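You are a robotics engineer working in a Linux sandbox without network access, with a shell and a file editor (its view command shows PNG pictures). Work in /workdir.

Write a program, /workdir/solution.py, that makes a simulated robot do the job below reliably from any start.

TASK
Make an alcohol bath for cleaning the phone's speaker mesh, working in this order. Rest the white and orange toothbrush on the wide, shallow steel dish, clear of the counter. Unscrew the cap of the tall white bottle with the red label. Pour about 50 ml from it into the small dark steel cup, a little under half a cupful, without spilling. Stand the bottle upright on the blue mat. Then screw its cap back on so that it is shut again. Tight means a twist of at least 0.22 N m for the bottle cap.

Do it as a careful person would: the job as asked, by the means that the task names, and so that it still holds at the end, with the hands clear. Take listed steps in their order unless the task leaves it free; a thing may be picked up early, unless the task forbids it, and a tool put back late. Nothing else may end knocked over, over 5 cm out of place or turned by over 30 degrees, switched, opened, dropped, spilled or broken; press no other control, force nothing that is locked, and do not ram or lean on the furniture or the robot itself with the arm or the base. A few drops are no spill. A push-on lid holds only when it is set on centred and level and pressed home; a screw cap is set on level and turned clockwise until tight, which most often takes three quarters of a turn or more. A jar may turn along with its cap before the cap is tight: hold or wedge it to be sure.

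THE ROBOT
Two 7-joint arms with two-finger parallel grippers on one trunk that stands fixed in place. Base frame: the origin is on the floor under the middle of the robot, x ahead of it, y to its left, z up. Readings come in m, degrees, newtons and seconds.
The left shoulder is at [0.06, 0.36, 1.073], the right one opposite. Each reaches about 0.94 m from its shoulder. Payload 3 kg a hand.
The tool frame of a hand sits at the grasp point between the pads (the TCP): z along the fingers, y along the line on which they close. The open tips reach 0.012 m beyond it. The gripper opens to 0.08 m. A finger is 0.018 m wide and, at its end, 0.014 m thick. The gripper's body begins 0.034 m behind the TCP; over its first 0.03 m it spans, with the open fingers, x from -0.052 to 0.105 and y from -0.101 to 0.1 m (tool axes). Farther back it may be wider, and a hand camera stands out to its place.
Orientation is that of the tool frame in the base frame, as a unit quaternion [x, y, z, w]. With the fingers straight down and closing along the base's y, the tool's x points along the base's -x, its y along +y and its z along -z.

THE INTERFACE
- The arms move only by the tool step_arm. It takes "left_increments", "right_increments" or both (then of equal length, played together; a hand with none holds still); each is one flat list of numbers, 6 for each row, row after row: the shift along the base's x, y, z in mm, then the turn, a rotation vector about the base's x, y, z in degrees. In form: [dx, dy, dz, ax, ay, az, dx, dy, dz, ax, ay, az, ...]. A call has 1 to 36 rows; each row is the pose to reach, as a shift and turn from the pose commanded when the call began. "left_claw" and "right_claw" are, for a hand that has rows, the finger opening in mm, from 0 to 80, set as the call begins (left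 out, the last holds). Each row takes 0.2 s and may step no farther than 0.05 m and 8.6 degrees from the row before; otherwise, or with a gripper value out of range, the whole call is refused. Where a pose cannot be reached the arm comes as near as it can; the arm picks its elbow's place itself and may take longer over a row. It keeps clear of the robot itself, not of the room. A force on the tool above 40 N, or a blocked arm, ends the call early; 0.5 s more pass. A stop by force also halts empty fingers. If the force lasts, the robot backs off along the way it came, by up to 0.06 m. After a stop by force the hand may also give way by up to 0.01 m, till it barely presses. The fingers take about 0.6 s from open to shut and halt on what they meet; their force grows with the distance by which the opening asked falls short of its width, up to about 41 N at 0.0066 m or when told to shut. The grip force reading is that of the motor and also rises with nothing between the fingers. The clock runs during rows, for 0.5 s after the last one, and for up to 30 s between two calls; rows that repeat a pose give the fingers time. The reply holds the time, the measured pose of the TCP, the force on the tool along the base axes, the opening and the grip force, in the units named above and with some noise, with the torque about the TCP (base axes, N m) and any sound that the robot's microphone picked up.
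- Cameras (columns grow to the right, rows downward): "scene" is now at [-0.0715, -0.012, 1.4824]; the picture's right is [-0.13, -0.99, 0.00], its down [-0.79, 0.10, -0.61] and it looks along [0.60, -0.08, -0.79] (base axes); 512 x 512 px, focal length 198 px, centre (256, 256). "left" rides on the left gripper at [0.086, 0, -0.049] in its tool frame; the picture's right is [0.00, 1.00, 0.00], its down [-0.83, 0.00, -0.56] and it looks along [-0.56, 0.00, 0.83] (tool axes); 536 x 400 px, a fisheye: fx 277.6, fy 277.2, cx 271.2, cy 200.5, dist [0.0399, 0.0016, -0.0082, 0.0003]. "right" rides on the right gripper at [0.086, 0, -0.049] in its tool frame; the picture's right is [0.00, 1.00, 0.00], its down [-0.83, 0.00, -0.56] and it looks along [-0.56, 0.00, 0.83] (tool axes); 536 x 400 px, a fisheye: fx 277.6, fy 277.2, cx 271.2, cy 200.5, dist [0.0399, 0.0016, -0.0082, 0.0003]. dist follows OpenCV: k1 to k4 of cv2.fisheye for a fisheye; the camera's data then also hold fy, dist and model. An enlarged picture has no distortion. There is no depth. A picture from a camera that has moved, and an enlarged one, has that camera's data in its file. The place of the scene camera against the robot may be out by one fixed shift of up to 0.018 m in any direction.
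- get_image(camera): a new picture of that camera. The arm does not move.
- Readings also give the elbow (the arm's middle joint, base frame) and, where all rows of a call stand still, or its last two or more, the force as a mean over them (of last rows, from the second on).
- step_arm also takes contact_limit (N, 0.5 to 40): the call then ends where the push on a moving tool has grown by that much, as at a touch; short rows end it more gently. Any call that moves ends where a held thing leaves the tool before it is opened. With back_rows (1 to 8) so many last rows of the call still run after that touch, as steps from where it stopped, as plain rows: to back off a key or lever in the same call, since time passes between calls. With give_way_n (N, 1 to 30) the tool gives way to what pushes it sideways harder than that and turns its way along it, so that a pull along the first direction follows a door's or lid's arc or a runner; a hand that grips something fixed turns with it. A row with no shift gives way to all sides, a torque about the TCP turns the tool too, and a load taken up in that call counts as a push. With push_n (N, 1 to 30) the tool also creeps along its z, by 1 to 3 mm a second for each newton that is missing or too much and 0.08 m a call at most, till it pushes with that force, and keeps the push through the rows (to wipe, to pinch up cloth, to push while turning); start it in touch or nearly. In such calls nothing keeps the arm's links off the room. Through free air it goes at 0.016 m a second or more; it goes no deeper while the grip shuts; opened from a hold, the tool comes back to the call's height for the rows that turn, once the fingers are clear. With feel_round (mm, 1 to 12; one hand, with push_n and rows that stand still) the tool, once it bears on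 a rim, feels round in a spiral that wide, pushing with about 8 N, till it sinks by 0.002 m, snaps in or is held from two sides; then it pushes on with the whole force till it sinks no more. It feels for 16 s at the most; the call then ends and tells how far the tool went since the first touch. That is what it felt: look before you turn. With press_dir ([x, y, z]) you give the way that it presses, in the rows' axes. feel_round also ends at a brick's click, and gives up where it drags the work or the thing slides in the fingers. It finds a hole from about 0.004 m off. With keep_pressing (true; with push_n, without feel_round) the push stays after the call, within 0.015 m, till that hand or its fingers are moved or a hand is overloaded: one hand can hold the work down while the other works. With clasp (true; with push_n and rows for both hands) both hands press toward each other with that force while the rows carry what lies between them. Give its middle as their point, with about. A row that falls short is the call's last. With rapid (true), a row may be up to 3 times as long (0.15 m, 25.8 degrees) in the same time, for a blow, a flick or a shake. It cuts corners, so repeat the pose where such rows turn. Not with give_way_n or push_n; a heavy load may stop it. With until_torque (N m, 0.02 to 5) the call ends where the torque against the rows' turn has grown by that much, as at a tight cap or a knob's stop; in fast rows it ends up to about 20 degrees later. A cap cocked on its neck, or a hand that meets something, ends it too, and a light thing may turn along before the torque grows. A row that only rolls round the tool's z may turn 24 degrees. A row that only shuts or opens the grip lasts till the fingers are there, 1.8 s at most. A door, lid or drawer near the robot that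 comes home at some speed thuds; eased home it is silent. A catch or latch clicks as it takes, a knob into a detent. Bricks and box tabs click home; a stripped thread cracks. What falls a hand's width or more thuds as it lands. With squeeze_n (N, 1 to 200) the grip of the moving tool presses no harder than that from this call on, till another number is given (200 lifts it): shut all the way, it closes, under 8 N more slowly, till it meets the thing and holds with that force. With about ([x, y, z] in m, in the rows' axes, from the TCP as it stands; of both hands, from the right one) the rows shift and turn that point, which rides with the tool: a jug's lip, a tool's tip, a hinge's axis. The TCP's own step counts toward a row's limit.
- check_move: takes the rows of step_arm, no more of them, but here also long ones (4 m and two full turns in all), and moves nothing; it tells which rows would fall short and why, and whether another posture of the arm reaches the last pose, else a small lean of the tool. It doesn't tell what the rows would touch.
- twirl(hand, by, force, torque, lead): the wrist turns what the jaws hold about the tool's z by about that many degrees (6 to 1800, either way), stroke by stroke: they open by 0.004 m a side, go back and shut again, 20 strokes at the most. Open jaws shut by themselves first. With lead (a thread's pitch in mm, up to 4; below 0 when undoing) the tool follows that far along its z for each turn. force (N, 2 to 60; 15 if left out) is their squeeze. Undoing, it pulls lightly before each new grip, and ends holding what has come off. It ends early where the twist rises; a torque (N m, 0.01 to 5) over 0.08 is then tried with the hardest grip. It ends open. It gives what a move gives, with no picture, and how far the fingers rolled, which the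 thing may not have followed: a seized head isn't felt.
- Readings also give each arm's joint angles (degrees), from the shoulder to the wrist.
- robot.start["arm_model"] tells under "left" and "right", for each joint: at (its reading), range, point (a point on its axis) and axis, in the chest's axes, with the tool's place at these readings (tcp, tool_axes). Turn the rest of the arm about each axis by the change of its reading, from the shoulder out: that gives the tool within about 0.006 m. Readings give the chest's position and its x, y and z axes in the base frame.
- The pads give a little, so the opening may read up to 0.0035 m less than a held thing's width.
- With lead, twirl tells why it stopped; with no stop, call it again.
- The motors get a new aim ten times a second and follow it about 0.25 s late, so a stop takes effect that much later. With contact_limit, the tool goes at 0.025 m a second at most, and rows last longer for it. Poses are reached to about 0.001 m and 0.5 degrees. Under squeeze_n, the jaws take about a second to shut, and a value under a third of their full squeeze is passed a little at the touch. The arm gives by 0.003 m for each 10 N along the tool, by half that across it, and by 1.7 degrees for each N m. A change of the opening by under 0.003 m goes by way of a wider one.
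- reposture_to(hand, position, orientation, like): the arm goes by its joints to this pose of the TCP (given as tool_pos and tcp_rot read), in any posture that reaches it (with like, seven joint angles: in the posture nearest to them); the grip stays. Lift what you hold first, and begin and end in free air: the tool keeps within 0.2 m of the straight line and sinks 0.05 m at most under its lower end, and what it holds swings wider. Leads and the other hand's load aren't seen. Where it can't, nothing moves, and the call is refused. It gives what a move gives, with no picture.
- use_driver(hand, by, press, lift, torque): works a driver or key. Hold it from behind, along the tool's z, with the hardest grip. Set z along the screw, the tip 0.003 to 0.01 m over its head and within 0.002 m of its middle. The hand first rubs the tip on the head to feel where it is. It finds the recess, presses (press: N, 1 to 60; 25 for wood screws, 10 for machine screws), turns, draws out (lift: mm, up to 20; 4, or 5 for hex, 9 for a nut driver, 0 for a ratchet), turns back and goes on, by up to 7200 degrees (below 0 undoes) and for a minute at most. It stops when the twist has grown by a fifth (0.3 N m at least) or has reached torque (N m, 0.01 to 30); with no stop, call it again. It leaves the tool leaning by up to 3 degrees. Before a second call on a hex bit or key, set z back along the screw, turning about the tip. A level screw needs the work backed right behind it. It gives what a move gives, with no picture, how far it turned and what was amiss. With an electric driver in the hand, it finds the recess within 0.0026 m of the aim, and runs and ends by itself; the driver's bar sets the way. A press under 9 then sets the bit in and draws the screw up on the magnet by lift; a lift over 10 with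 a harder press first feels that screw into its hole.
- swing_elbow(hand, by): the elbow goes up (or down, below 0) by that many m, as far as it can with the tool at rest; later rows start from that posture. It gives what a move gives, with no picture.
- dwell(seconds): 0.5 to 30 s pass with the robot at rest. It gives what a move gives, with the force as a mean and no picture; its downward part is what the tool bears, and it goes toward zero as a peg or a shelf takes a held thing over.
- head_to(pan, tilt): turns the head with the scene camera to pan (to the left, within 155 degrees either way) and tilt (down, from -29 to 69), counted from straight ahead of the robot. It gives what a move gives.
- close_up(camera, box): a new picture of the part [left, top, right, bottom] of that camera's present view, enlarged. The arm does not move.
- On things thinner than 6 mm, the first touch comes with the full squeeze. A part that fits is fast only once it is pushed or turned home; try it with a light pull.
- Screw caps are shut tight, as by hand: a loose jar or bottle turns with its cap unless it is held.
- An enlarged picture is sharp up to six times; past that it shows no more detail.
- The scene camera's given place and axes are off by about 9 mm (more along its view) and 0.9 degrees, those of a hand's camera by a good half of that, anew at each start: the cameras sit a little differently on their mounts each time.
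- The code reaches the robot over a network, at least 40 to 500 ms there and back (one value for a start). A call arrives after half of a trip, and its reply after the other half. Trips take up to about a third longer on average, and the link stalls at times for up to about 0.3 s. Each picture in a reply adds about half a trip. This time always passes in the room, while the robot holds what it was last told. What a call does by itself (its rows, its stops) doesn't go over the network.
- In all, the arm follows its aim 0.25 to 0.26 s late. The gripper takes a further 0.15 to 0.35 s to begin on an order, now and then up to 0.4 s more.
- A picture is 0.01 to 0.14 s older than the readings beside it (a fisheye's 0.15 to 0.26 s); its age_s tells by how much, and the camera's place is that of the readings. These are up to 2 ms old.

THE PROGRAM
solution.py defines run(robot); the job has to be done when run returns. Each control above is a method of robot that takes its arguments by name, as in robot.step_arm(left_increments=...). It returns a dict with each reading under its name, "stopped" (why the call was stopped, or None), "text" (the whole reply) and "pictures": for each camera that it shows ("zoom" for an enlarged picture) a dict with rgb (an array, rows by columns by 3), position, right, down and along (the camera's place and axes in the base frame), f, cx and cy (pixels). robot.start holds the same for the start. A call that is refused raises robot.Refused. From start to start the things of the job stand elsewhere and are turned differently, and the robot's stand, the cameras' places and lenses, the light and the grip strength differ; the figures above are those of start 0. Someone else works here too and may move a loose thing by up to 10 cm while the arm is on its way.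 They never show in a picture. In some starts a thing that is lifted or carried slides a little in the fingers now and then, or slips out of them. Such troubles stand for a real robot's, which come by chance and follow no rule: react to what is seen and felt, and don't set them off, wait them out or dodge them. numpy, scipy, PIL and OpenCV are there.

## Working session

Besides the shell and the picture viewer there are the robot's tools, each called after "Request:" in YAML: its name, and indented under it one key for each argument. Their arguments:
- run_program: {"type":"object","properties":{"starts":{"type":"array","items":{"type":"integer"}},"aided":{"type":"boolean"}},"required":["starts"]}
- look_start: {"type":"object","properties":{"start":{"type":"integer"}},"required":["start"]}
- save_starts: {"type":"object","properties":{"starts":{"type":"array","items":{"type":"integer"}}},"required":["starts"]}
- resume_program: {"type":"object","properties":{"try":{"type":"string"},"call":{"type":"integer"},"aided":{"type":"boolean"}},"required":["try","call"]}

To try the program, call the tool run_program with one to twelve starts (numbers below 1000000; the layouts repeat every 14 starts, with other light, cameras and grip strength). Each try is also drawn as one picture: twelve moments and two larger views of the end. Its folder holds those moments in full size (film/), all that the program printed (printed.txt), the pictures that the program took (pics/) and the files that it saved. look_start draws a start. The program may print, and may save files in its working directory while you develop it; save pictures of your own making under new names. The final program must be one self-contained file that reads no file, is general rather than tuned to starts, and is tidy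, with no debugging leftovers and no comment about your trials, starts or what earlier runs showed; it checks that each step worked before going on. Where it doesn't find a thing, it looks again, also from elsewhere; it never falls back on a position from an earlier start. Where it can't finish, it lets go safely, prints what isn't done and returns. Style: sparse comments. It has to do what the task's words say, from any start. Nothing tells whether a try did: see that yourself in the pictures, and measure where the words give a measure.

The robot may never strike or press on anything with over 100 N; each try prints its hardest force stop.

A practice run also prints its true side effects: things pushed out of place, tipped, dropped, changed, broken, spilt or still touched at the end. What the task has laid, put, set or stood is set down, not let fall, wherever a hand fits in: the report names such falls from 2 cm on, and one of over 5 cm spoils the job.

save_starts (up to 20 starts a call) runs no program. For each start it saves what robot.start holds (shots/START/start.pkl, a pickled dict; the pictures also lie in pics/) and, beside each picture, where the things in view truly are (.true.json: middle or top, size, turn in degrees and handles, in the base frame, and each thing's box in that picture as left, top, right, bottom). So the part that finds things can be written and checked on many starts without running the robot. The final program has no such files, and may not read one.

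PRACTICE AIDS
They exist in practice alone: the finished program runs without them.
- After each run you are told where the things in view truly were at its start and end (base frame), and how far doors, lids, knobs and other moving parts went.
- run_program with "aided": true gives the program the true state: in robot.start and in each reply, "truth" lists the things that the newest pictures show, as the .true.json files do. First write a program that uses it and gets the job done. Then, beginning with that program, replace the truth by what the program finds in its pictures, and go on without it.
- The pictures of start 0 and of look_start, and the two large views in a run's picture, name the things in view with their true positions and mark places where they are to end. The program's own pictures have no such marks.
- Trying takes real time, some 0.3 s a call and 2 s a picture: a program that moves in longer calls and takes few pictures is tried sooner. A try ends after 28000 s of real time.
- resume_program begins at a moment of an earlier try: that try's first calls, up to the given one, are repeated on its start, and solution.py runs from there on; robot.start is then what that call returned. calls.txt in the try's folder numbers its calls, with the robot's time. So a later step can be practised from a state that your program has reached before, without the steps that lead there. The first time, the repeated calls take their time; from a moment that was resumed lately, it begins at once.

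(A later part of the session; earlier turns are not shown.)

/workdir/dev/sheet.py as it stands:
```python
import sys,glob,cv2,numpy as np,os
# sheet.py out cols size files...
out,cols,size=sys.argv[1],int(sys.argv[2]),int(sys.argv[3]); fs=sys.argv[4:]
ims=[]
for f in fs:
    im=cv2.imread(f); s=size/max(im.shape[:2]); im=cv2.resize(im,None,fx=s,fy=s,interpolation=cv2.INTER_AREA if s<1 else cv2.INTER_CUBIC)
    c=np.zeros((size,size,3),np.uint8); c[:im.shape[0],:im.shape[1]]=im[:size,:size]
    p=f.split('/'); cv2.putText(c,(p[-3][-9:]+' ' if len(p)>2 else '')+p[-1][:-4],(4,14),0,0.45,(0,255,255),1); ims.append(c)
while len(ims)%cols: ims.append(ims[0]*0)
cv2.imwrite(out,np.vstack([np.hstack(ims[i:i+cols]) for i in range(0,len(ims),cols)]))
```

```bash
cd /workdir && cat dev/p1_geom.py dev/p2_view.py
```

```text
"""Alcohol bath: brush into the dish, bottle opened, 50 ml poured, bottle stood on the mat and shut.

The right hand holds the bottle from the side. The left hand moves the brush, works the cap
and watches the pour. All places come from the hand cameras, which are calibrated first.
"""
import cv2
import numpy as np
from scipy import ndimage
from scipy.optimize import least_squares
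from scipy.spatial.transform import Rotation

UP = np.array([0.0, 0.0, 1.0])
CAMERA = np.array([0.086, 0.0, -0.049])     # hand camera in the tool frame
SIGHT = np.array([-0.56, 0.0, 0.83])

# Sizes of the things, in m.
BOTTLE_R, BOTTLE_H, NECK_R = 0.0362, 0.186, 0.0142
CAP_R, CAP_H, CAP_TOP = 0.0163, 0.019, 0.189
CUP_R, CUP_H = 0.0308, 0.052
DISH_R, DISH_H = 0.074, 0.042
BRUSH_L, MAT_H = 0.184, 0.004


class Trouble(Exception):
    """A step failed and could not be put right."""


def unit(v):
    return np.asarray(v, float) / np.linalg.norm(v, axis=-1, keepdims=True)


def turn(axis, degrees):
    return Rotation.from_rotvec(unit(axis) * np.radians(degrees)).as_matrix()


def rotvec(matrix):
    return Rotation.from_matrix(matrix).as_rotvec(degrees=True)


def heading(degrees):
    return np.array([np.cos(np.radians(degrees)), np.sin(np.radians(degrees)), 0.0])


def bearing(v):
    return float(np.degrees(np.arctan2(v[1], v[0])))


def at_height(p, z):
    return np.array([p[0], p[1], z], float)


def flat_distance(a, b):
    return float(np.hypot(a[0] - b[0], a[1] - b[1]))


def fingers_down(yaw, lean=0.0):
    """Camera on the side opposite to `yaw`; a positive lean lifts the camera."""
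    return turn(UP, yaw) @ turn([0, 1, 0], lean) @ np.diag([-1.0, 1.0, -1.0])


def fingers_level(yaw, roll=0.0):
    """Fingers level toward `yaw`, camera on top; a positive roll tips a held bottle to their right."""
    return turn(heading(yaw), roll) @ fingers_down(yaw + 180, 90)


def viewpoint(target, rotation, distance):
    return np.asarray(target) - rotation @ (CAMERA + distance * SIGHT), rotation


class View:
    """A picture with its camera; `mount` is the camera's error (shift, rotation vector) in its own axes."""

    def __init__(self, picture, mount=np.zeros(6)):
        self.data = picture
        self.rgb = picture['rgb'].astype(np.float32)
        self.f = np.array([picture['f'], picture.get('fy', picture['f'])])
        self.centre = np.array([picture['cx'], picture['cy']]) - 0.5
        self.dist = picture['dist'] if picture.get('model') == 'fisheye' else None
        self.remount(mount)

    def remount(self, mount):
        u, _, vt = np.linalg.svd(np.column_stack([self.data[k] for k in ('right', 'down', 'along')]))
        self.eye = self.data['position'] + u @ vt @ mount[:3]
        self.axes = u @ vt @ Rotation.from_rotvec(mount[3:]).as_matrix()

    def _warp(self, t):
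        k = self.dist
        return t * (1 + t**2 * (k[0] + t**2 * (k[1] + t**2 * (k[2] + t**2 * k[3]))))

    def project(self, points):
        c = (np.asarray(points, float) - self.eye) @ self.axes
        if self.dist is None:
            scale = 1 / np.maximum(c[..., 2], 1e-6)
        else:
            r = np.hypot(c[..., 0], c[..., 1]) + 1e-12
            scale = self._warp(np.minimum(np.arctan2(r, c[..., 2]), 1.5)) / r
        return c[..., :2] * scale[..., None] * self.f + self.centre

    def rays(self, pixels):
        n = (np.asarray(pixels, float) - self.centre) / self.f
        if self.dist is not None:
            d = np.linalg.norm(n, axis=-1, keepdims=True) + 1e-12
            t = d
            for _ in range(6):
                t = t * d / self._warp(t)
            n = n * np.tan(t) / d
        return unit(np.concatenate([n, np.ones_like(n[..., :1])], -1)) @ self.axes.T

    def covers(self, pixels):
        """False outside the picture and where the hand's own fingers may be."""
        h, w = self.rgb.shape[:2]
        x, y = pixels[..., 0], pixels[..., 1]
        inside = (x > 1) & (x < w - 2) & (y > 1) & (y < h - 2)
        if self.dist is not None:
            inside &= (y < 255) | ((y < 345) & (abs(x - self.centre[0]) < 75))
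            inside &= np.linalg.norm((pixels - self.centre) / self.f, axis=-1) < 1.03
        return inside

    def sample(self, pixels, image=None):
        image = self.rgb if image is None else image
        p = np.clip(pixels, -10, 2000).astype(np.float32).reshape(-1, pixels.shape[-2], 2)
        out = cv2.remap(image, p[..., 0], p[..., 1], cv2.INTER_LINEAR, borderMode=cv2.BORDER_REPLICATE)
        return out.reshape(pixels.shape[:-1] + image.shape[2:])

    def plan(self, grid, z):
        """The picture laid flat on the level z, and where that is valid."""
        pixels = self.project(grid.points(z))
        return self.sample(pixels), self.covers(pixels)


class Grid:
    """A level raster: rows along x, columns along y."""

    def __init__(self, low, high, step):
        self.low, self.step = np.array(low[:2], float), step
        self.shape = tuple(np.ceil((np.array(high[:2]) - self.low) / step).astype(int))

    @classmethod
    def around(cls, point, reach, step):
        return cls(np.array(point[:2]) - reach, np.array(point[:2]) + reach, step)

    def place(self, cells, z):
        xy = self.low + np.asarray(cells, float) * self.step
        return np.concatenate([xy, np.full_like(xy[..., :1], z)], -1)

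    def points(self, z):
        return self.place(np.moveaxis(np.indices(self.shape), 0, -1), z)

    def peaks(self, score, z, count, apart):
        score, found = score.copy(), []
        for _ in range(count):
            cell = np.unravel_index(np.argmax(score), score.shape)
            found.append((self.place(cell, z), float(score[cell])))
            cv2.circle(score, (int(cell[1]), int(cell[0])), int(apart / self.step), -1e3, -1)
        return found


def blur(image, sigma):
    return cv2.GaussianBlur(image, (0, 0), sigma)


def texture(view, grid, z, sigma):
    image, valid = view.plan(grid, z)
    grey = np.sqrt(image.mean(2) + 4)
    return blur(grey, 0.8) - blur(grey, sigma), valid


def counter_level(views, middle):
    """The level at which the views agree best."""
    grid = Grid.around(middle, 0.25, 0.004)

    def agreement(z):
        maps = [texture(v, grid, z, 4) for v in views]
        maps = [np.clip(t, -1, 1) * valid for t, valid in maps]
        return sum((a * b).sum() for i, a in enumerate(maps) for b in maps[:i])
    return max(np.arange(0.70, 0.90, 0.008), key=agreement)


def calibrate(views, middle, level):
    """The camera's mount error and the counter's level, from patches seen in several views."""
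    grid, half, search = Grid.around(middle, 0.33, 0.00125), 10, 14
    mount = np.zeros(6)
    for _ in range(2):
        maps = [texture(v, grid, level, 5) for v in views]
        usable = [ndimage.minimum_filter(valid, 2 * half + 9, mode='constant') for _, valid in maps]
        mask = usable[0].astype(np.uint8)
        edge = half + search + 1
        mask[:edge], mask[-edge:], mask[:, :edge], mask[:, -edge:] = 0, 0, 0, 0
        corners = cv2.goodFeaturesToTrack(maps[0][0], 400, 0.004, 9, mask=mask, blockSize=9)
        tracks = []
        for c, r in corners.reshape(-1, 2).astype(int):
            patch = maps[0][0][r - half:r + half + 1, c - half:c + half + 1]
            track = np.full((len(views), 2), np.nan)
            track[0] = r, c
            for i in range(1, len(views)):
                window = maps[i][0][r - edge + 1:r + edge, c - edge + 1:c + edge]
                match = cv2.matchTemplate(window, patch, cv2.TM_CCOEFF_NORMED)
                a, b = np.unravel_index(np.argmax(match), match.shape)
                if usable[i][r, c] and match[a, b] > 0.8 and 0 < min(a, b) and max(a, b) < 2 * search:
                    track[i] = (r + a - search + crest(*match[a - 1:a + 2, b]),
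                                c + b - search + crest(*match[a, b - 1:b + 2]))
            if np.isfinite(track[:, 0]).sum() >= 3:
                tracks.append(track)
        if len(tracks) < 25:
            return None
        tracks = np.array(tracks)
        seen = np.isfinite(tracks[..., 0])
        cells = np.where(seen[..., None], tracks, tracks[:, :1])
        pixels = [v.project(grid.place(cells[:, i], level)) for i, v in enumerate(views)]

        def meet(m):
            for v in views:
                v.remount(m)
            rays = np.stack([v.rays(p) for v, p in zip(views, pixels)], 1)
            across = (np.eye(3) - rays[..., None] * rays[..., None, :]) * seen[..., None, None]
            eyes = np.array([v.eye for v in views])
            points = np.linalg.solve(across.sum(1), np.einsum('nvij,vj->ni', across, eyes)[..., None])[..., 0]
            return points, np.einsum('nvij,nvj->nvi', across, points[:, None] - eyes)

        def misses(m):
            return np.r_[meet(m)[1][seen].ravel() * 1000, m[:3] * 20, m[3:] * 10]
        mount = least_squares(misses, mount, loss='cauchy', f_scale=0.25, x_scale=0.005).x
        points, miss = meet(mount)
        good = np.linalg.norm(miss, axis=2).max(1) < 0.0007
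        if good.sum() < 20:
            return None
        level = float(np.percentile(points[good, 2], 20))
    return mount, level


def crest(a, b, c):
    """Offset of the top of the parabola through three neighbours."""
    return np.clip(0.5 * (a - c) / np.minimum(a - 2 * b + c, -1e-9), -1, 1)
```

```bash
cd /workdir && cat dev/p3_find.py dev/p4_fit.py dev/p5_rig.py; cat dev/tools.py; cat dev/kin.py; ls runs
```

```text
def ring_map(view, grid, z, radius):
    """How well the edges on the level z follow a circle round each cell (0 to 1), and the share in view."""
    image, valid = view.plan(grid, z)
    grey = blur(np.log(image.mean(2) + 15), 0.8)
    gr, gc = np.gradient(grey)
    slope = (gr + 1j * gc) ** 2
    slope = slope / (abs(slope) + 0.015 ** 2) * valid
    n = int(radius / grid.step) + 5
    offset = np.add.outer(np.arange(-n, n + 1), 1j * np.arange(-n, n + 1))
    ring = np.exp(-0.5 * ((abs(offset) - radius / grid.step) / 1.2) ** 2)
    ring /= ring.sum()
    wave = ring * np.exp(2j * np.angle(offset))

    def sweep(a, kernel):
        return cv2.filter2D(a.astype(np.float32), -1, kernel.astype(np.float32), borderType=cv2.BORDER_CONSTANT)
    return sweep(slope.real, wave.real) + sweep(slope.imag, wave.imag), sweep(valid, ring)


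def find_rings(views, grid, z, radius, count=3):
    maps = [ring_map(v, grid, z, radius) for v in views]
    score = sum(m for m, _ in maps) / np.maximum(sum(s for _, s in maps), 0.5 * len(views) + 0.3)
    return grid.peaks(score, z, count, radius)


def whiteness(view):
    return np.log(blur(0.6 * view.rgb.min(2) + 0.4 * view.rgb.max(2), 0.7) + 15)


def find_bottle(views, grid, level):
    """The foot whose two flanks best part something white from something darker, and how well (0 to 1)."""
    feet, total, count = grid.points(level), 0, 0
    for view in views:
        white = whiteness(view)
        lit = np.median(white) + 0.35
        away = (feet - view.eye) * [1, 1, 0]
        far = np.maximum(np.linalg.norm(away, axis=-1, keepdims=True), 1e-6)
        sine = np.minimum(BOTTLE_R / far, 1)
        for side in (-1, 1):
            out = (side * np.sqrt(1 - sine**2) * np.cross(away, UP) - sine * away) / far
            for h in np.arange(0.015, 0.14, 0.02):
                inner, outer = (view.project(feet + h * UP + r * out) for r in (BOTTLE_R - 0.007, BOTTLE_R + 0.007))
                seen = view.covers(inner) & view.covers(outer) & (sine[..., 0] < 0.7)
                a, b = view.sample(inner, white), view.sample(outer, white)
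                total = total + seen * np.clip(np.minimum(a - b, 2 * (a - lit)) / 0.5, -0.5, 1)
                count = count + seen
    return grid.peaks(total / np.maximum(count, 7 * len(views) + 4), level, 1, BOTTLE_R)[0]


def colours(image):
    """Soft masks of the mat's blue, the brush's orange, and white."""
    r, g, b = np.moveaxis(image + 8, -1, 0)
    top, low = image.max(-1) + 8, image.min(-1) + 8
    blue = (np.minimum(g, b) > 1.45 * r) & (g > 0.6 * b) & (b > 0.75 * g) & (g > 60)
    hue = (g - b) / np.maximum(r - b, 1)
    orange = np.clip((r / b - 1.3) / 0.5, 0, 1) * (hue > 0.24) * (hue < 0.62) * (r > 80)
    white = np.clip((low / top - 0.6) / 0.15, 0, 1) * np.clip((low - 75) / 40, 0, 1)
    return blue, orange.astype(np.float32), white.astype(np.float32)


def mean_plan(views, grid, z, feature):
    plans = [v.plan(grid, z) for v in views]
    return sum(feature(image) * valid for image, valid in plans) / np.maximum(sum(valid for _, valid in plans), 1)


def find_brush(views, grid, level):
    """The brush's middle, the way to its tail and the match (0 to 1): orange tail, orange and white waist, white neck."""
    z = level + 0.011
    orange = mean_plan(views, grid, z, lambda image: colours(image)[1]).astype(np.float32)
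    white = mean_plan(views, grid, z, lambda image: colours(image)[2]).astype(np.float32)
    body = np.minimum(orange + white, 1)
    n = int(0.1 / grid.step)
    offset = np.moveaxis(np.indices((2 * n + 1, 2 * n + 1)) - n, 0, -1) * grid.step

    def match(angle):
        along, across = offset @ heading(angle)[:2], abs(offset @ heading(angle + 90)[:2])

        def mean(image, start, end, inner, outer):
            kernel = ((along > start) & (along < end) & (across >= inner) & (across < outer)).astype(np.float32)
            return cv2.filter2D(image, -1, kernel / kernel.sum(), borderType=cv2.BORDER_CONSTANT)
        line = mean(body, -0.085, 0.09, 0, 0.005) - mean(body, -0.085, 0.09, 0.011, 0.018)
        tail = mean(orange, 0.04, 0.085, 0, 0.005) - mean(orange, -0.085, -0.04, 0, 0.005)
        return grid.peaks(np.minimum(line * 0.7 + tail * 0.3, 3 * tail), z, 1, 0.01)[0] + (angle,)
    middle, score, angle = max((match(a) for a in range(0, 360, 6)), key=lambda m: m[1])

    offset = (grid.points(z) - middle)[..., :2]
    tail = heading(angle)[:2]
    near = (abs(offset @ tail) < 0.1) & (abs(offset @ [-tail[1], tail[0]]) < 0.012) & (body > 0.4)
    if near.sum() < 30:
        return middle, heading(angle), 0.0
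    points = offset[near]
    axis = np.linalg.svd(points - points.mean(0), full_matrices=False)[2][0]
    axis *= np.sign(axis @ tail)
    along = points @ axis
    waist = np.percentile(along, 99.5) - BRUSH_L / 2 + 0.003
    beside = points[abs(along - waist) < 0.015]
    if len(beside) == 0:
        return middle, heading(angle), 0.0
    centre = beside.mean(0) + axis * (waist - beside.mean(0) @ axis)
    return middle + np.r_[centre, 0], np.r_[axis, 0], score


def find_mat(views, grid, level):
    """The mat's outline, and for each cell how far it lies inside bare blue."""
    blue = mean_plan(views, grid, level + MAT_H, lambda image: colours(image)[0]) > 0.5
    labels, count = ndimage.label(ndimage.binary_closing(blue, iterations=1))
    if count == 0:
        return None
    mat = labels == 1 + np.argmax(np.bincount(labels.ravel())[1:])
    if mat.sum() * grid.step**2 < 0.02:
        return None
    outline = cv2.convexHull(np.argwhere(mat).astype(np.int32))[:, 0]
    return grid.place(outline, level), ndimage.distance_transform_edt(mat) * grid.step


def clutter_map(views, grid, level):
    """The share of things other than bare counter under a bottle that stands on each cell."""
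    plans = [v.plan(grid, level) for v in views]
    stack = np.array([np.where(valid[..., None], np.log(blur(image, 1) + 10), np.nan) for image, valid in plans])
    seen = np.isfinite(stack[..., 0]).any(0)
    bare = np.nanmedian(stack, axis=(1, 2), keepdims=True)
    change = np.nan_to_num(stack - bare, nan=9)
    shade = change.mean(-1)
    tint = np.linalg.norm(change - shade[..., None], axis=-1)
    odd = (np.maximum(abs(shade - 0.1) / 0.45, tint / 0.13).min(0) > 1) | ~seen
    n = int((BOTTLE_R + 0.012) / grid.step)
    disc = cv2.getStructuringElement(cv2.MORPH_ELLIPSE, (2 * n + 1, 2 * n + 1)).astype(np.float32)
    return cv2.filter2D(odd.astype(np.float32), -1, disc / disc.sum())


def trace(view, image, points, outward, reach, feature):
    """Rays to the feature that lies within `reach` of each point, along `outward`, and its strength.

    The feature is 'fall' (darker outward), 'rise', 'edge' (either) or 'line' (thin and bright).
    """
    offsets = np.linspace(-reach, reach, 41)
    pixels = view.project(points[:, None] + offsets[:, None] * outward[:, None])
    step = np.linalg.norm(pixels[:, -1] - pixels[:, 0], axis=1, keepdims=True) / 40 + 1e-6
    along = unit(pixels[:, -1] - pixels[:, 0] + 1e-9)[:, None]
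    if feature == 'line':
        response = view.sample(pixels, image) - np.maximum(*(view.sample(pixels + k * along, image) for k in (-4, 4)))
    else:
        response = view.sample(pixels - 1.2 * along, image) - view.sample(pixels + 1.2 * along, image)
        response = {'fall': response, 'rise': -response, 'edge': abs(response)}[feature]
    response = response * (1 - 0.5 * (offsets / reach) ** 2)
    best = np.clip(np.argmax(response, 1), 1, 39)
    rows = np.arange(len(points))
    shift = crest(*(response[rows, best + k] for k in (-1, 0, 1)))
    found = pixels[rows, best] + along[:, 0] * step * shift[:, None]
    h, w = image.shape
    inside = (found > 3).all(1) & (found < [w - 4, h - 4]).all(1)
    return view.rays(found), response[rows, best] * inside


def spokes(axis, count):
    u = unit(np.cross(axis, [1, 0, 0] if abs(axis[0]) < 0.8 else [0, 1, 0]))
    angles = np.linspace(0, 2 * np.pi, count, endpoint=False)[:, None]
    return np.cos(angles) * u + np.sin(angles) * np.cross(axis, u)


def fit_ring(views, centre, radius, feature, reach, slack=0.0003):
    """The centre of a level ring and the share of it that was seen; `slack` is the doubt about its height."""
    out, guess = spokes(UP, 120), np.array(centre, float)
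    images = [np.log(blur(v.rgb.mean(2), 1.0) + 15) for v in views]
    centre, share = guess, 0.0
    for span in (reach, reach / 2, 0.0008, 0.0006):
        traces = [trace(v, image, centre + radius * out, out, span, feature) for v, image in zip(views, images)]
        strong = np.concatenate([strength > 0.03 for _, strength in traces])
        if strong.sum() < 20:
            return centre, 0.0

        def misses(c):
            hits = [v.eye + rays * (c[2] - v.eye[2]) / rays[:, 2:] for v, (rays, _) in zip(views, traces)]
            return (np.linalg.norm(np.vstack(hits) - c, axis=1) - radius)[strong]
        centre = least_squares(lambda c: np.r_[misses(c) * 1000, 0.2 * (c[2] - guess[2]) / slack], centre,
                               loss='soft_l1', f_scale=0.1, x_scale=0.001).x
        share = float(np.sum(abs(misses(centre)) < 0.00015 + 0.008 * radius)) / len(strong)
    return centre, share


def flanks(eye, foot, axis, heights, radii, slopes=0.0):
    """Points on both outlines of a round body, as seen from `eye`, and the way out at each."""
    offset = eye - foot
    rise = offset @ axis
    toward = offset - rise * axis
    far = np.linalg.norm(toward)
    cosine = np.clip((radii - slopes * (heights - rise)) / far, -1, 1)[:, None]
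    out = np.vstack([(cosine * toward + side * np.sqrt(1 - cosine**2) * np.cross(axis, toward)) / far
                     for side in (-1, 1)])
    return foot + np.tile(heights, 2)[:, None] * axis + np.tile(radii, 2)[:, None] * out, out


def fit_bottle(views, foot):
    """The foot of the standing bottle from its flanks, and the share of the worse flank that was seen."""
    heights = np.linspace(0.012, 0.13, 40)
    images = [whiteness(v) for v in views]
    foot, share = np.array(foot, float), 0.0
    for span in (0.009, 0.004, 0.002):
        traces = [trace(v, image, *flanks(v.eye, foot, UP, heights, np.full(40, BOTTLE_R)), span, 'fall')
                  for v, image in zip(views, images)]
        strong = np.array([strength > 0.06 for _, strength in traces])
        if strong.sum() < 16:
            return foot, 0.0

        def misses(xy):
            return np.array([abs(unit(np.cross(rays, UP))[:, :2] @ (xy - v.eye[:2])) - BOTTLE_R
                             for v, (rays, _) in zip(views, traces)])
        foot[:2] = least_squares(lambda xy: np.r_[misses(xy)[strong] * 1000, (xy - foot[:2]) * 30], foot[:2],
                                 loss='soft_l1', f_scale=0.3, x_scale=0.001).x
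        share = float((strong & (abs(misses(foot[:2])) < 0.001)).reshape(-1, 2, 40).mean((0, 2)).min())
    return foot, share


class Rig:
    """Moves and pictures, with the latest readings at hand."""

    def __init__(self, robot):
        self.robot, self.state = robot, robot.start
        self.mount = {'left': np.zeros(6), 'right': np.zeros(6)}

    def call(self, name, **arguments):
        reply = getattr(self.robot, name)(**arguments)
        if 'left_tool_pos' in reply:
            self.state = reply
        return reply

    def pose(self, hand):
        return np.array(self.state[hand + '_tool_pos']), Rotation.from_quat(self.state[hand + '_tcp_rot']).as_matrix()

    def width(self, hand):
        return self.state[hand + '_gripper_width']

    def force(self, hand, seconds):
        return np.array(self.call('dwell', seconds=seconds)[hand + '_mean force'])

    def rows(self, hand, poses):
        p, r = self.pose(hand)
        return [round(float(x), 3) for q, s in poses for x in (*(q - p) * 1000, *rotvec(s @ r.T))]

    def course(self, hand, way, step, spin, count=None):
        """Poses through the waypoints that set off and arrive gently; None keeps a place or a rotation."""
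        poses = [self.pose(hand)]
        for p, r in way:
            poses.append((poses[-1][0] if p is None else np.array(p, float), poses[-1][1] if r is None else r))
        turns = [rotvec(b[1] @ a[1].T) for a, b in zip(poses, poses[1:])]
        lengths = [max(np.linalg.norm(b[0] - a[0]) / step, np.linalg.norm(t) / spin, 1e-6)
                   for a, b, t in zip(poses, poses[1:], turns)]
        marks = np.r_[0, np.cumsum(lengths)]
        count = count or int(np.ceil(marks[-1] + min(marks[-1], 2)))
        pace = np.minimum(np.minimum(np.arange(count), np.arange(count)[::-1]) + 1, 3)
        course = []
        for s in np.cumsum(pace) / pace.sum() * marks[-1]:
            i = min(np.searchsorted(marks, s), len(lengths)) - 1
            part = (s - marks[i]) / lengths[i]
            course.append((poses[i][0] + part * (poses[i + 1][0] - poses[i][0]),
                           Rotation.from_rotvec(turns[i] * part, degrees=True).as_matrix() @ poses[i][1]))
        return course

    def follow(self, hand, way, step=0.04, spin=7.5, claw=None, **options):
        """Goes through the waypoints; gives the reason if it was stopped on the way."""
        course = self.course(hand, way, step, spin)
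        if claw is not None:
            options[hand + '_claw'] = claw
        while course:
            start = self.pose(hand)[1]
            wide = [i for i, (_, r) in enumerate(course) if np.linalg.norm(rotvec(r @ start.T)) > 160]
            count = min([34] + wide)
            part, course = course[:count], course[count:]
            reply = self.call('step_arm', **{hand + '_increments': self.rows(hand, part + part[-1:] * 2)}, **options)
            if reply['stopped']:
                return reply['stopped']
            miss, skew = self.error(hand, *part[-1])
            if miss > 0.012 or skew > 4:
                return f'fell short by {miss * 1000:.0f} mm and {skew:.0f} degrees'
        return None

    def error(self, hand, p, r):
        now = self.pose(hand)
        return np.linalg.norm(now[0] - p), np.linalg.norm(rotvec(now[1] @ r.T))

    def go(self, hand, *way, **options):
        stopped = self.follow(hand, way, **options)
        if stopped:
            raise Trouble(f'the {hand} arm did not arrive ({stopped})')

    def go_both(self, left, right):
        goals = {'left': left, 'right': right}
        count = max(len(self.course(hand, [goal], 0.04, 7.5)) for hand, goal in goals.items())
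        courses = {hand: self.course(hand, [goal], 0.04, 7.5, min(count, 33)) for hand, goal in goals.items()}
        self.call('step_arm', **{hand + '_increments': self.rows(hand, c + c[-1:] * 3) for hand, c in courses.items()})

    def trim(self, hand, p, r):
        """Takes out what a move left over."""
        for _ in range(3):
            miss, skew = self.error(hand, p, r)
            if miss < 0.0006 and skew < 0.4:
                return
            self.go(hand, (p, r))

    def reaches(self, hand, *way):
        reply = self.call('check_move', **{hand + '_increments': self.rows(hand, way)})
        return 'fall short' not in reply['text']

    def repose(self, hand, p, r, like):
        reply = self.call('reposture_to', hand=hand, position=[float(x) for x in p],
                          orientation=Rotation.from_matrix(r).as_quat().tolist(), like=like)
        if reply['stopped']:
            raise Trouble(f'the {hand} arm could not change its posture ({reply["stopped"]})')

    def grip(self, hand, opening, **options):
        self.call('step_arm', **{hand + '_increments': [0] * 18, hand + '_claw': opening}, **options)
        return self.width(hand)

    def look(self, hand):
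        return View(self.call('get_image', camera=hand)['pictures'][hand], self.mount[hand])

    def camera(self, hand):
        """The hand's camera where it is now, with the first picture in place of a new one."""
        p, r = self.pose(hand)
        first = self.robot.start['pictures'][hand]
        carry = r @ Rotation.from_quat(self.robot.start[hand + '_tcp_rot']).as_matrix().T
        data = {**first, **{k: carry @ first[k] for k in ('right', 'down', 'along')}}
        data['position'] = p + carry @ (first['position'] - self.robot.start[hand + '_tool_pos'])
        return View(data, self.mount[hand])

    def zoom(self, hand, point, size):
        """A close-up, about `size` m wide, round the point."""
        camera = self.camera(hand)
        height, width = camera.rgb.shape[:2]
        half = min(max(size / 2 * camera.f[0] / np.linalg.norm(point - camera.eye), 22), height / 2 - 1)
        x, y = np.clip(camera.project(point), half, [width - half, height - half])
        box = [int(x - half), int(y - half), int(x + half), int(y + half)]
        return View(self.call('close_up', camera=hand, box=box)['pictures']['zoom'], self.mount[hand])


import json,glob,cv2,numpy as np,os,re,sys,time
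np.set_printoptions(precision=4,suppress=True,linewidth=200)
def load(f):
    d=json.load(open(f[:-4]+'.json')); d={k:(np.array(v) if isinstance(v,list) else v) for k,v in d.items()}
    d['rgb']=cv2.imread(f)[:,:,::-1].copy(); return d
def pics(run,cam): return [load(f) for f in sorted(glob.glob(f'/workdir/runs/{run}/pics/*_{cam}.png'))]
def truth(s):
    T={}
    for c in ['scene','left','right']:
        for t in json.load(open(f'/workdir/shots/{s%14}/pics/000_{c}.true.json'))['things']: T[t['name']]=t
    return T
def lib(*parts):
    g={}
    exec(compile(''.join(open(f).read() for f in sorted(glob.glob('/workdir/dev/p[0-9]_*.py')) if not parts or os.path.basename(f)[:2] in parts),'sol','exec'),g); return g
import numpy as np, pickle
from scipy.spatial.transform import Rotation as Rot
def rot(axis,deg):
    a=np.asarray(axis,float); x,y,z=a/np.linalg.norm(a); t=np.radians(deg); c,s=np.cos(t),np.sin(t); C=1-c
    return np.array([[c+x*x*C,x*y*C-z*s,x*z*C+y*s],[y*x*C+z*s,c+y*y*C,y*z*C-x*s],[z*x*C-y*s,z*y*C+x*s,c+z*z*C]])
class Kin:
    def __init__(s,start,hand):
        m=start['arm_model'][hand]; s.at=np.array(m['at']); s.rng=np.array(m['range'])
        c=np.array(start['chest position'])
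        s.pt=np.array(m['point'])+c; s.ax=np.array(m['axis']); s.tcp=np.array(m['tcp'])+c; s.R0=np.array(m['tool_axes']).T
    def fk(s,q):
        R=np.eye(3); t=np.zeros(3); P=[];A=[]
        for i in range(7):
            P.append(R@s.pt[i]+t); A.append(R@s.ax[i])
            Ri=rot(s.ax[i],q[i]-s.at[i]); t=t+R@(s.pt[i]-Ri@s.pt[i]); R=R@Ri
        return R@s.tcp+t,R@s.R0,np.array(P),np.array(A)
    def ik(s,p,R,q0,it=80,null=0.0):
        q=np.array(q0,float); mid=s.rng.mean(1); half=(s.rng[:,1]-s.rng[:,0])/2
        for k in range(it):
            t,Rt,P,A=s.fk(q)
            e=np.r_[p-t,0.3*Rot.from_matrix(R@Rt.T).as_rotvec()]
            if np.linalg.norm(e)<3e-4 and (not null or k>10): break
            J=np.vstack([np.cross(A,t-P).T,0.3*A.T])
            Ji=J.T@np.linalg.inv(J@J.T+1e-4*np.eye(6))
            dq=np.degrees(Ji@e)
            if null: dq+=(np.eye(7)-Ji@J)@(-null*((q-mid)/half)**5*20)
            dq*=min(1,20/max(abs(dq).max(),1e-9))
            q=np.clip(q+dq,s.rng[:,0],s.rng[:,1])
        return q,np.linalg.norm(e)
    def margin(s,q): return np.minimum(q-s.rng[:,0],s.rng[:,1]-q)
def side(psi,up=1,pitch=0):
    d=np.array([np.cos(np.radians(psi)),np.sin(np.radians(psi)),0]); x=np.array([0,0,up*1.]); y=np.cross(d,x)
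    R=np.c_[x,y,d]
    return rot(np.cross([0,0,1],d),pitch)@R
002_start0
003_start0
004_start0
005_start0
006_start0
006_start3
006_start5
006_start8
```

View /workdir/start0/pics/000_scene.png

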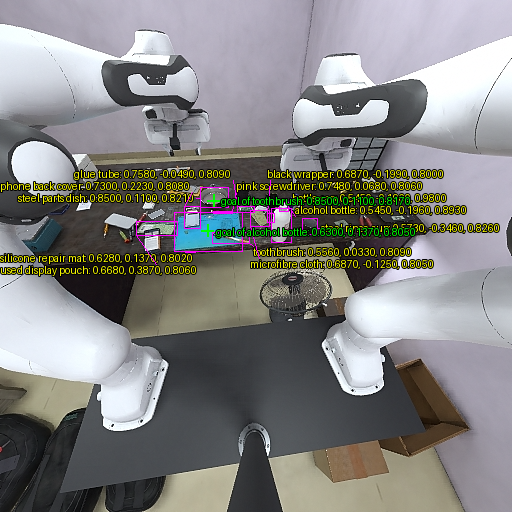

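```bash
cd /workdir && ls runs/006_start0/pics runs/005_start0/pics | head -120; cat dev/exp4.py; cat dev/exp3.py; python3 dev/sheet.py v/a.png 3 536 runs/006_start0/pics/*_left.png runs/006_start0/pics/*_right.png
```

```text
runs/005_start0/pics:
000_left.json
000_left.png
000_right.json
000_right.png
000_scene.json
000_scene.png
010_left.json
010_left.png
021_left.json
021_left.png
025_left.json
025_left.png
026_zoom.json
026_zoom.png
027_scene.json
027_scene.png
029_zoom.json
029_zoom.png
032_zoom.json
032_zoom.png
034_zoom.json
034_zoom.png
037_zoom.json
037_zoom.png
039_zoom.json
039_zoom.png
042_zoom.json
042_zoom.png
044_zoom.json
044_zoom.png
047_zoom.json
047_zoom.png
049_zoom.json
049_zoom.png
052_zoom.json
052_zoom.png
054_zoom.json
054_zoom.png
057_zoom.json
057_zoom.png
059_zoom.json
059_zoom.png
062_zoom.json
062_zoom.png
064_zoom.json
064_zoom.png
067_zoom.json
067_zoom.png
069_zoom.json
069_zoom.png
072_zoom.json
072_zoom.png

runs/006_start0/pics:
000_left.json
000_left.png
000_right.json
000_right.png
000_scene.json
000_scene.png
002_left.json
002_left.png
003_right.json
003_right.png
006_left.json
006_left.png
007_right.json
007_right.png
009_left.json
009_left.png
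010_right.json
010_right.png
013_left.json
013_left.png
014_right.json
014_right.png
CAM=np.array([0.086,0,-0.049]); LOOK=np.array([-0.56,0,0.83])
def view(target,yaw,pitch,dist):
    R=aim(yaw,pitch); return np.array(target)-R@(CAM+dist*LOOK),R
def both(b,L,Rr):
    n=1; D={}
    for h,(q,Q) in (('left',L),('right',Rr)):
        p,R=b.pose(h); v=Rot.from_matrix(Q@R.T).as_rotvec(degrees=True); D[h]=np.r_[(q-p)*1000,v]
        n=max(n,int(np.linalg.norm(q-p)/0.04)+1,int(np.linalg.norm(v)/8)+1)
    f=np.r_[np.arange(1,n+1)/n,1,1]
    b.call('step_arm',**{h+'_increments':np.outer(f,d).ravel().round(3).tolist() for h,d in D.items()})
    for h,(q,Q) in (('left',L),('right',Rr)): print(h,(b.pose(h)[0]-q).round(3),b.s[h+'_joint angles'])
def run(robot):
    b=Bot(robot)
    for (yaw,pitch,dist) in [(-45,-5,0.42),(0,-30,0.40),(55,-5,0.42),(0,5,0.44)]:
        both(b,view([0.64,0.12,0.8],yaw,pitch,dist),view([0.6,-0.33,0.8],yaw,pitch,dist))
        b.pic('left'); b.pic('right')
def run(robot):
    b=Bot(robot); T={t['name']:t for t in robot.start['truth']}
    B=np.array(T['alcohol bottle']['centre']); C=np.array(T['steel rinse cup']['centre'])
    psi=55; d=rot(UP,psi)@[1,0,0]
    G=np.array([B[0],B[1],0.92])-0.002*d
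    b.go('left',[0.55,0.25,1.1])
    repost(b,'right',G-0.1*d+[0,0,0.13],aim(psi,90),[-30,25,15,140,95,80,-165]); b.show('right')
    b.go('right',G-0.07*d); b.show('right')
    b.go('right',G,step=0.01,contact_limit=1.5); b.show('right')
    b.grip('right',0); b.show('right')
    S=G
    b.go('left',S+[0,0,0.15]); b.show('left'); lp=b.pic('left'); print(b.truth.get('bottle cap'),b.truth.get('alcohol bottle'))
    cap=np.array(b.truth['bottle cap']['centre'])
    b.go('left',cap+[0,0,0.03],claw=50)
    b.go('left',cap+[0,0,0.003],step=0.01,contact_limit=3); b.show('left')
    r=b.call('twirl',hand='left',by=-720,force=40,lead=-3); b.show('left'); b.show('right')
    b.go('left',b.pose('left')[0]+[0,0,0.06],step=0.01); b.show('left'); b.show('right')
    p,R=look_pose(np.array([C[0],C[1]+0.27,1.12]),C,np.array([0,1.,-1])); print(p,R.round(2))
    b.path('left',[([0.55,0.0,1.12],None),(p,R)]); b.show('left')
    b.go('right',G+[0,0,0.03],step=0.01); b.show('right')
    b.call('dwell',seconds=20); b.show('right')
    lp=b.pic('left'); print(b.truth.get('bottle cap'),b.truth.get('alcohol bottle'),b.truth.get('steel rinse cup'))
    psi=85; d=rot(UP,psi)@[1,0,0]; m=np.cross(d,UP)
    def at(th,lip):
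        R=rot(d,th)@aim(psi,90); a=-R[:,0]; low=rot(d,th)@m
        return lip-0.066*a-0.014*low-0.002*d,R
    L=np.array([C[0],C[1],0.915])-0.012*m
    b.path('right',[(G+[0,0,0.08],None),at(0,L+[0,0,0.14]-0.06*m)]); b.show('right')
    b.path('right',[at(20,L+[0,0,0.11]-0.04*m),at(40,L+[0,0,0.08]-0.02*m),at(60,L+[0,0,0.035])],turn=3); b.show('right')
    lp=b.pic('left'); print(b.truth.get('alcohol bottle'))
    b.zoom('left',C+[0,0,0.05],0.2,lp); b.pic('scene')
    for th in range(66,92,3):
        b.go('right',*at(th,L+[0,0,max(0,(80-th)*0.0017)]),turn=1); b.show('right',th)
        b.zoom('left',C+[0,0,0.05],0.16,lp)
        b.call('dwell',seconds=10); b.show('right',th)
        b.zoom('left',C+[0,0,0.05],0.16,lp); print(b.truth.get('alcohol bottle'),b.truth.get('steel rinse cup'))
```

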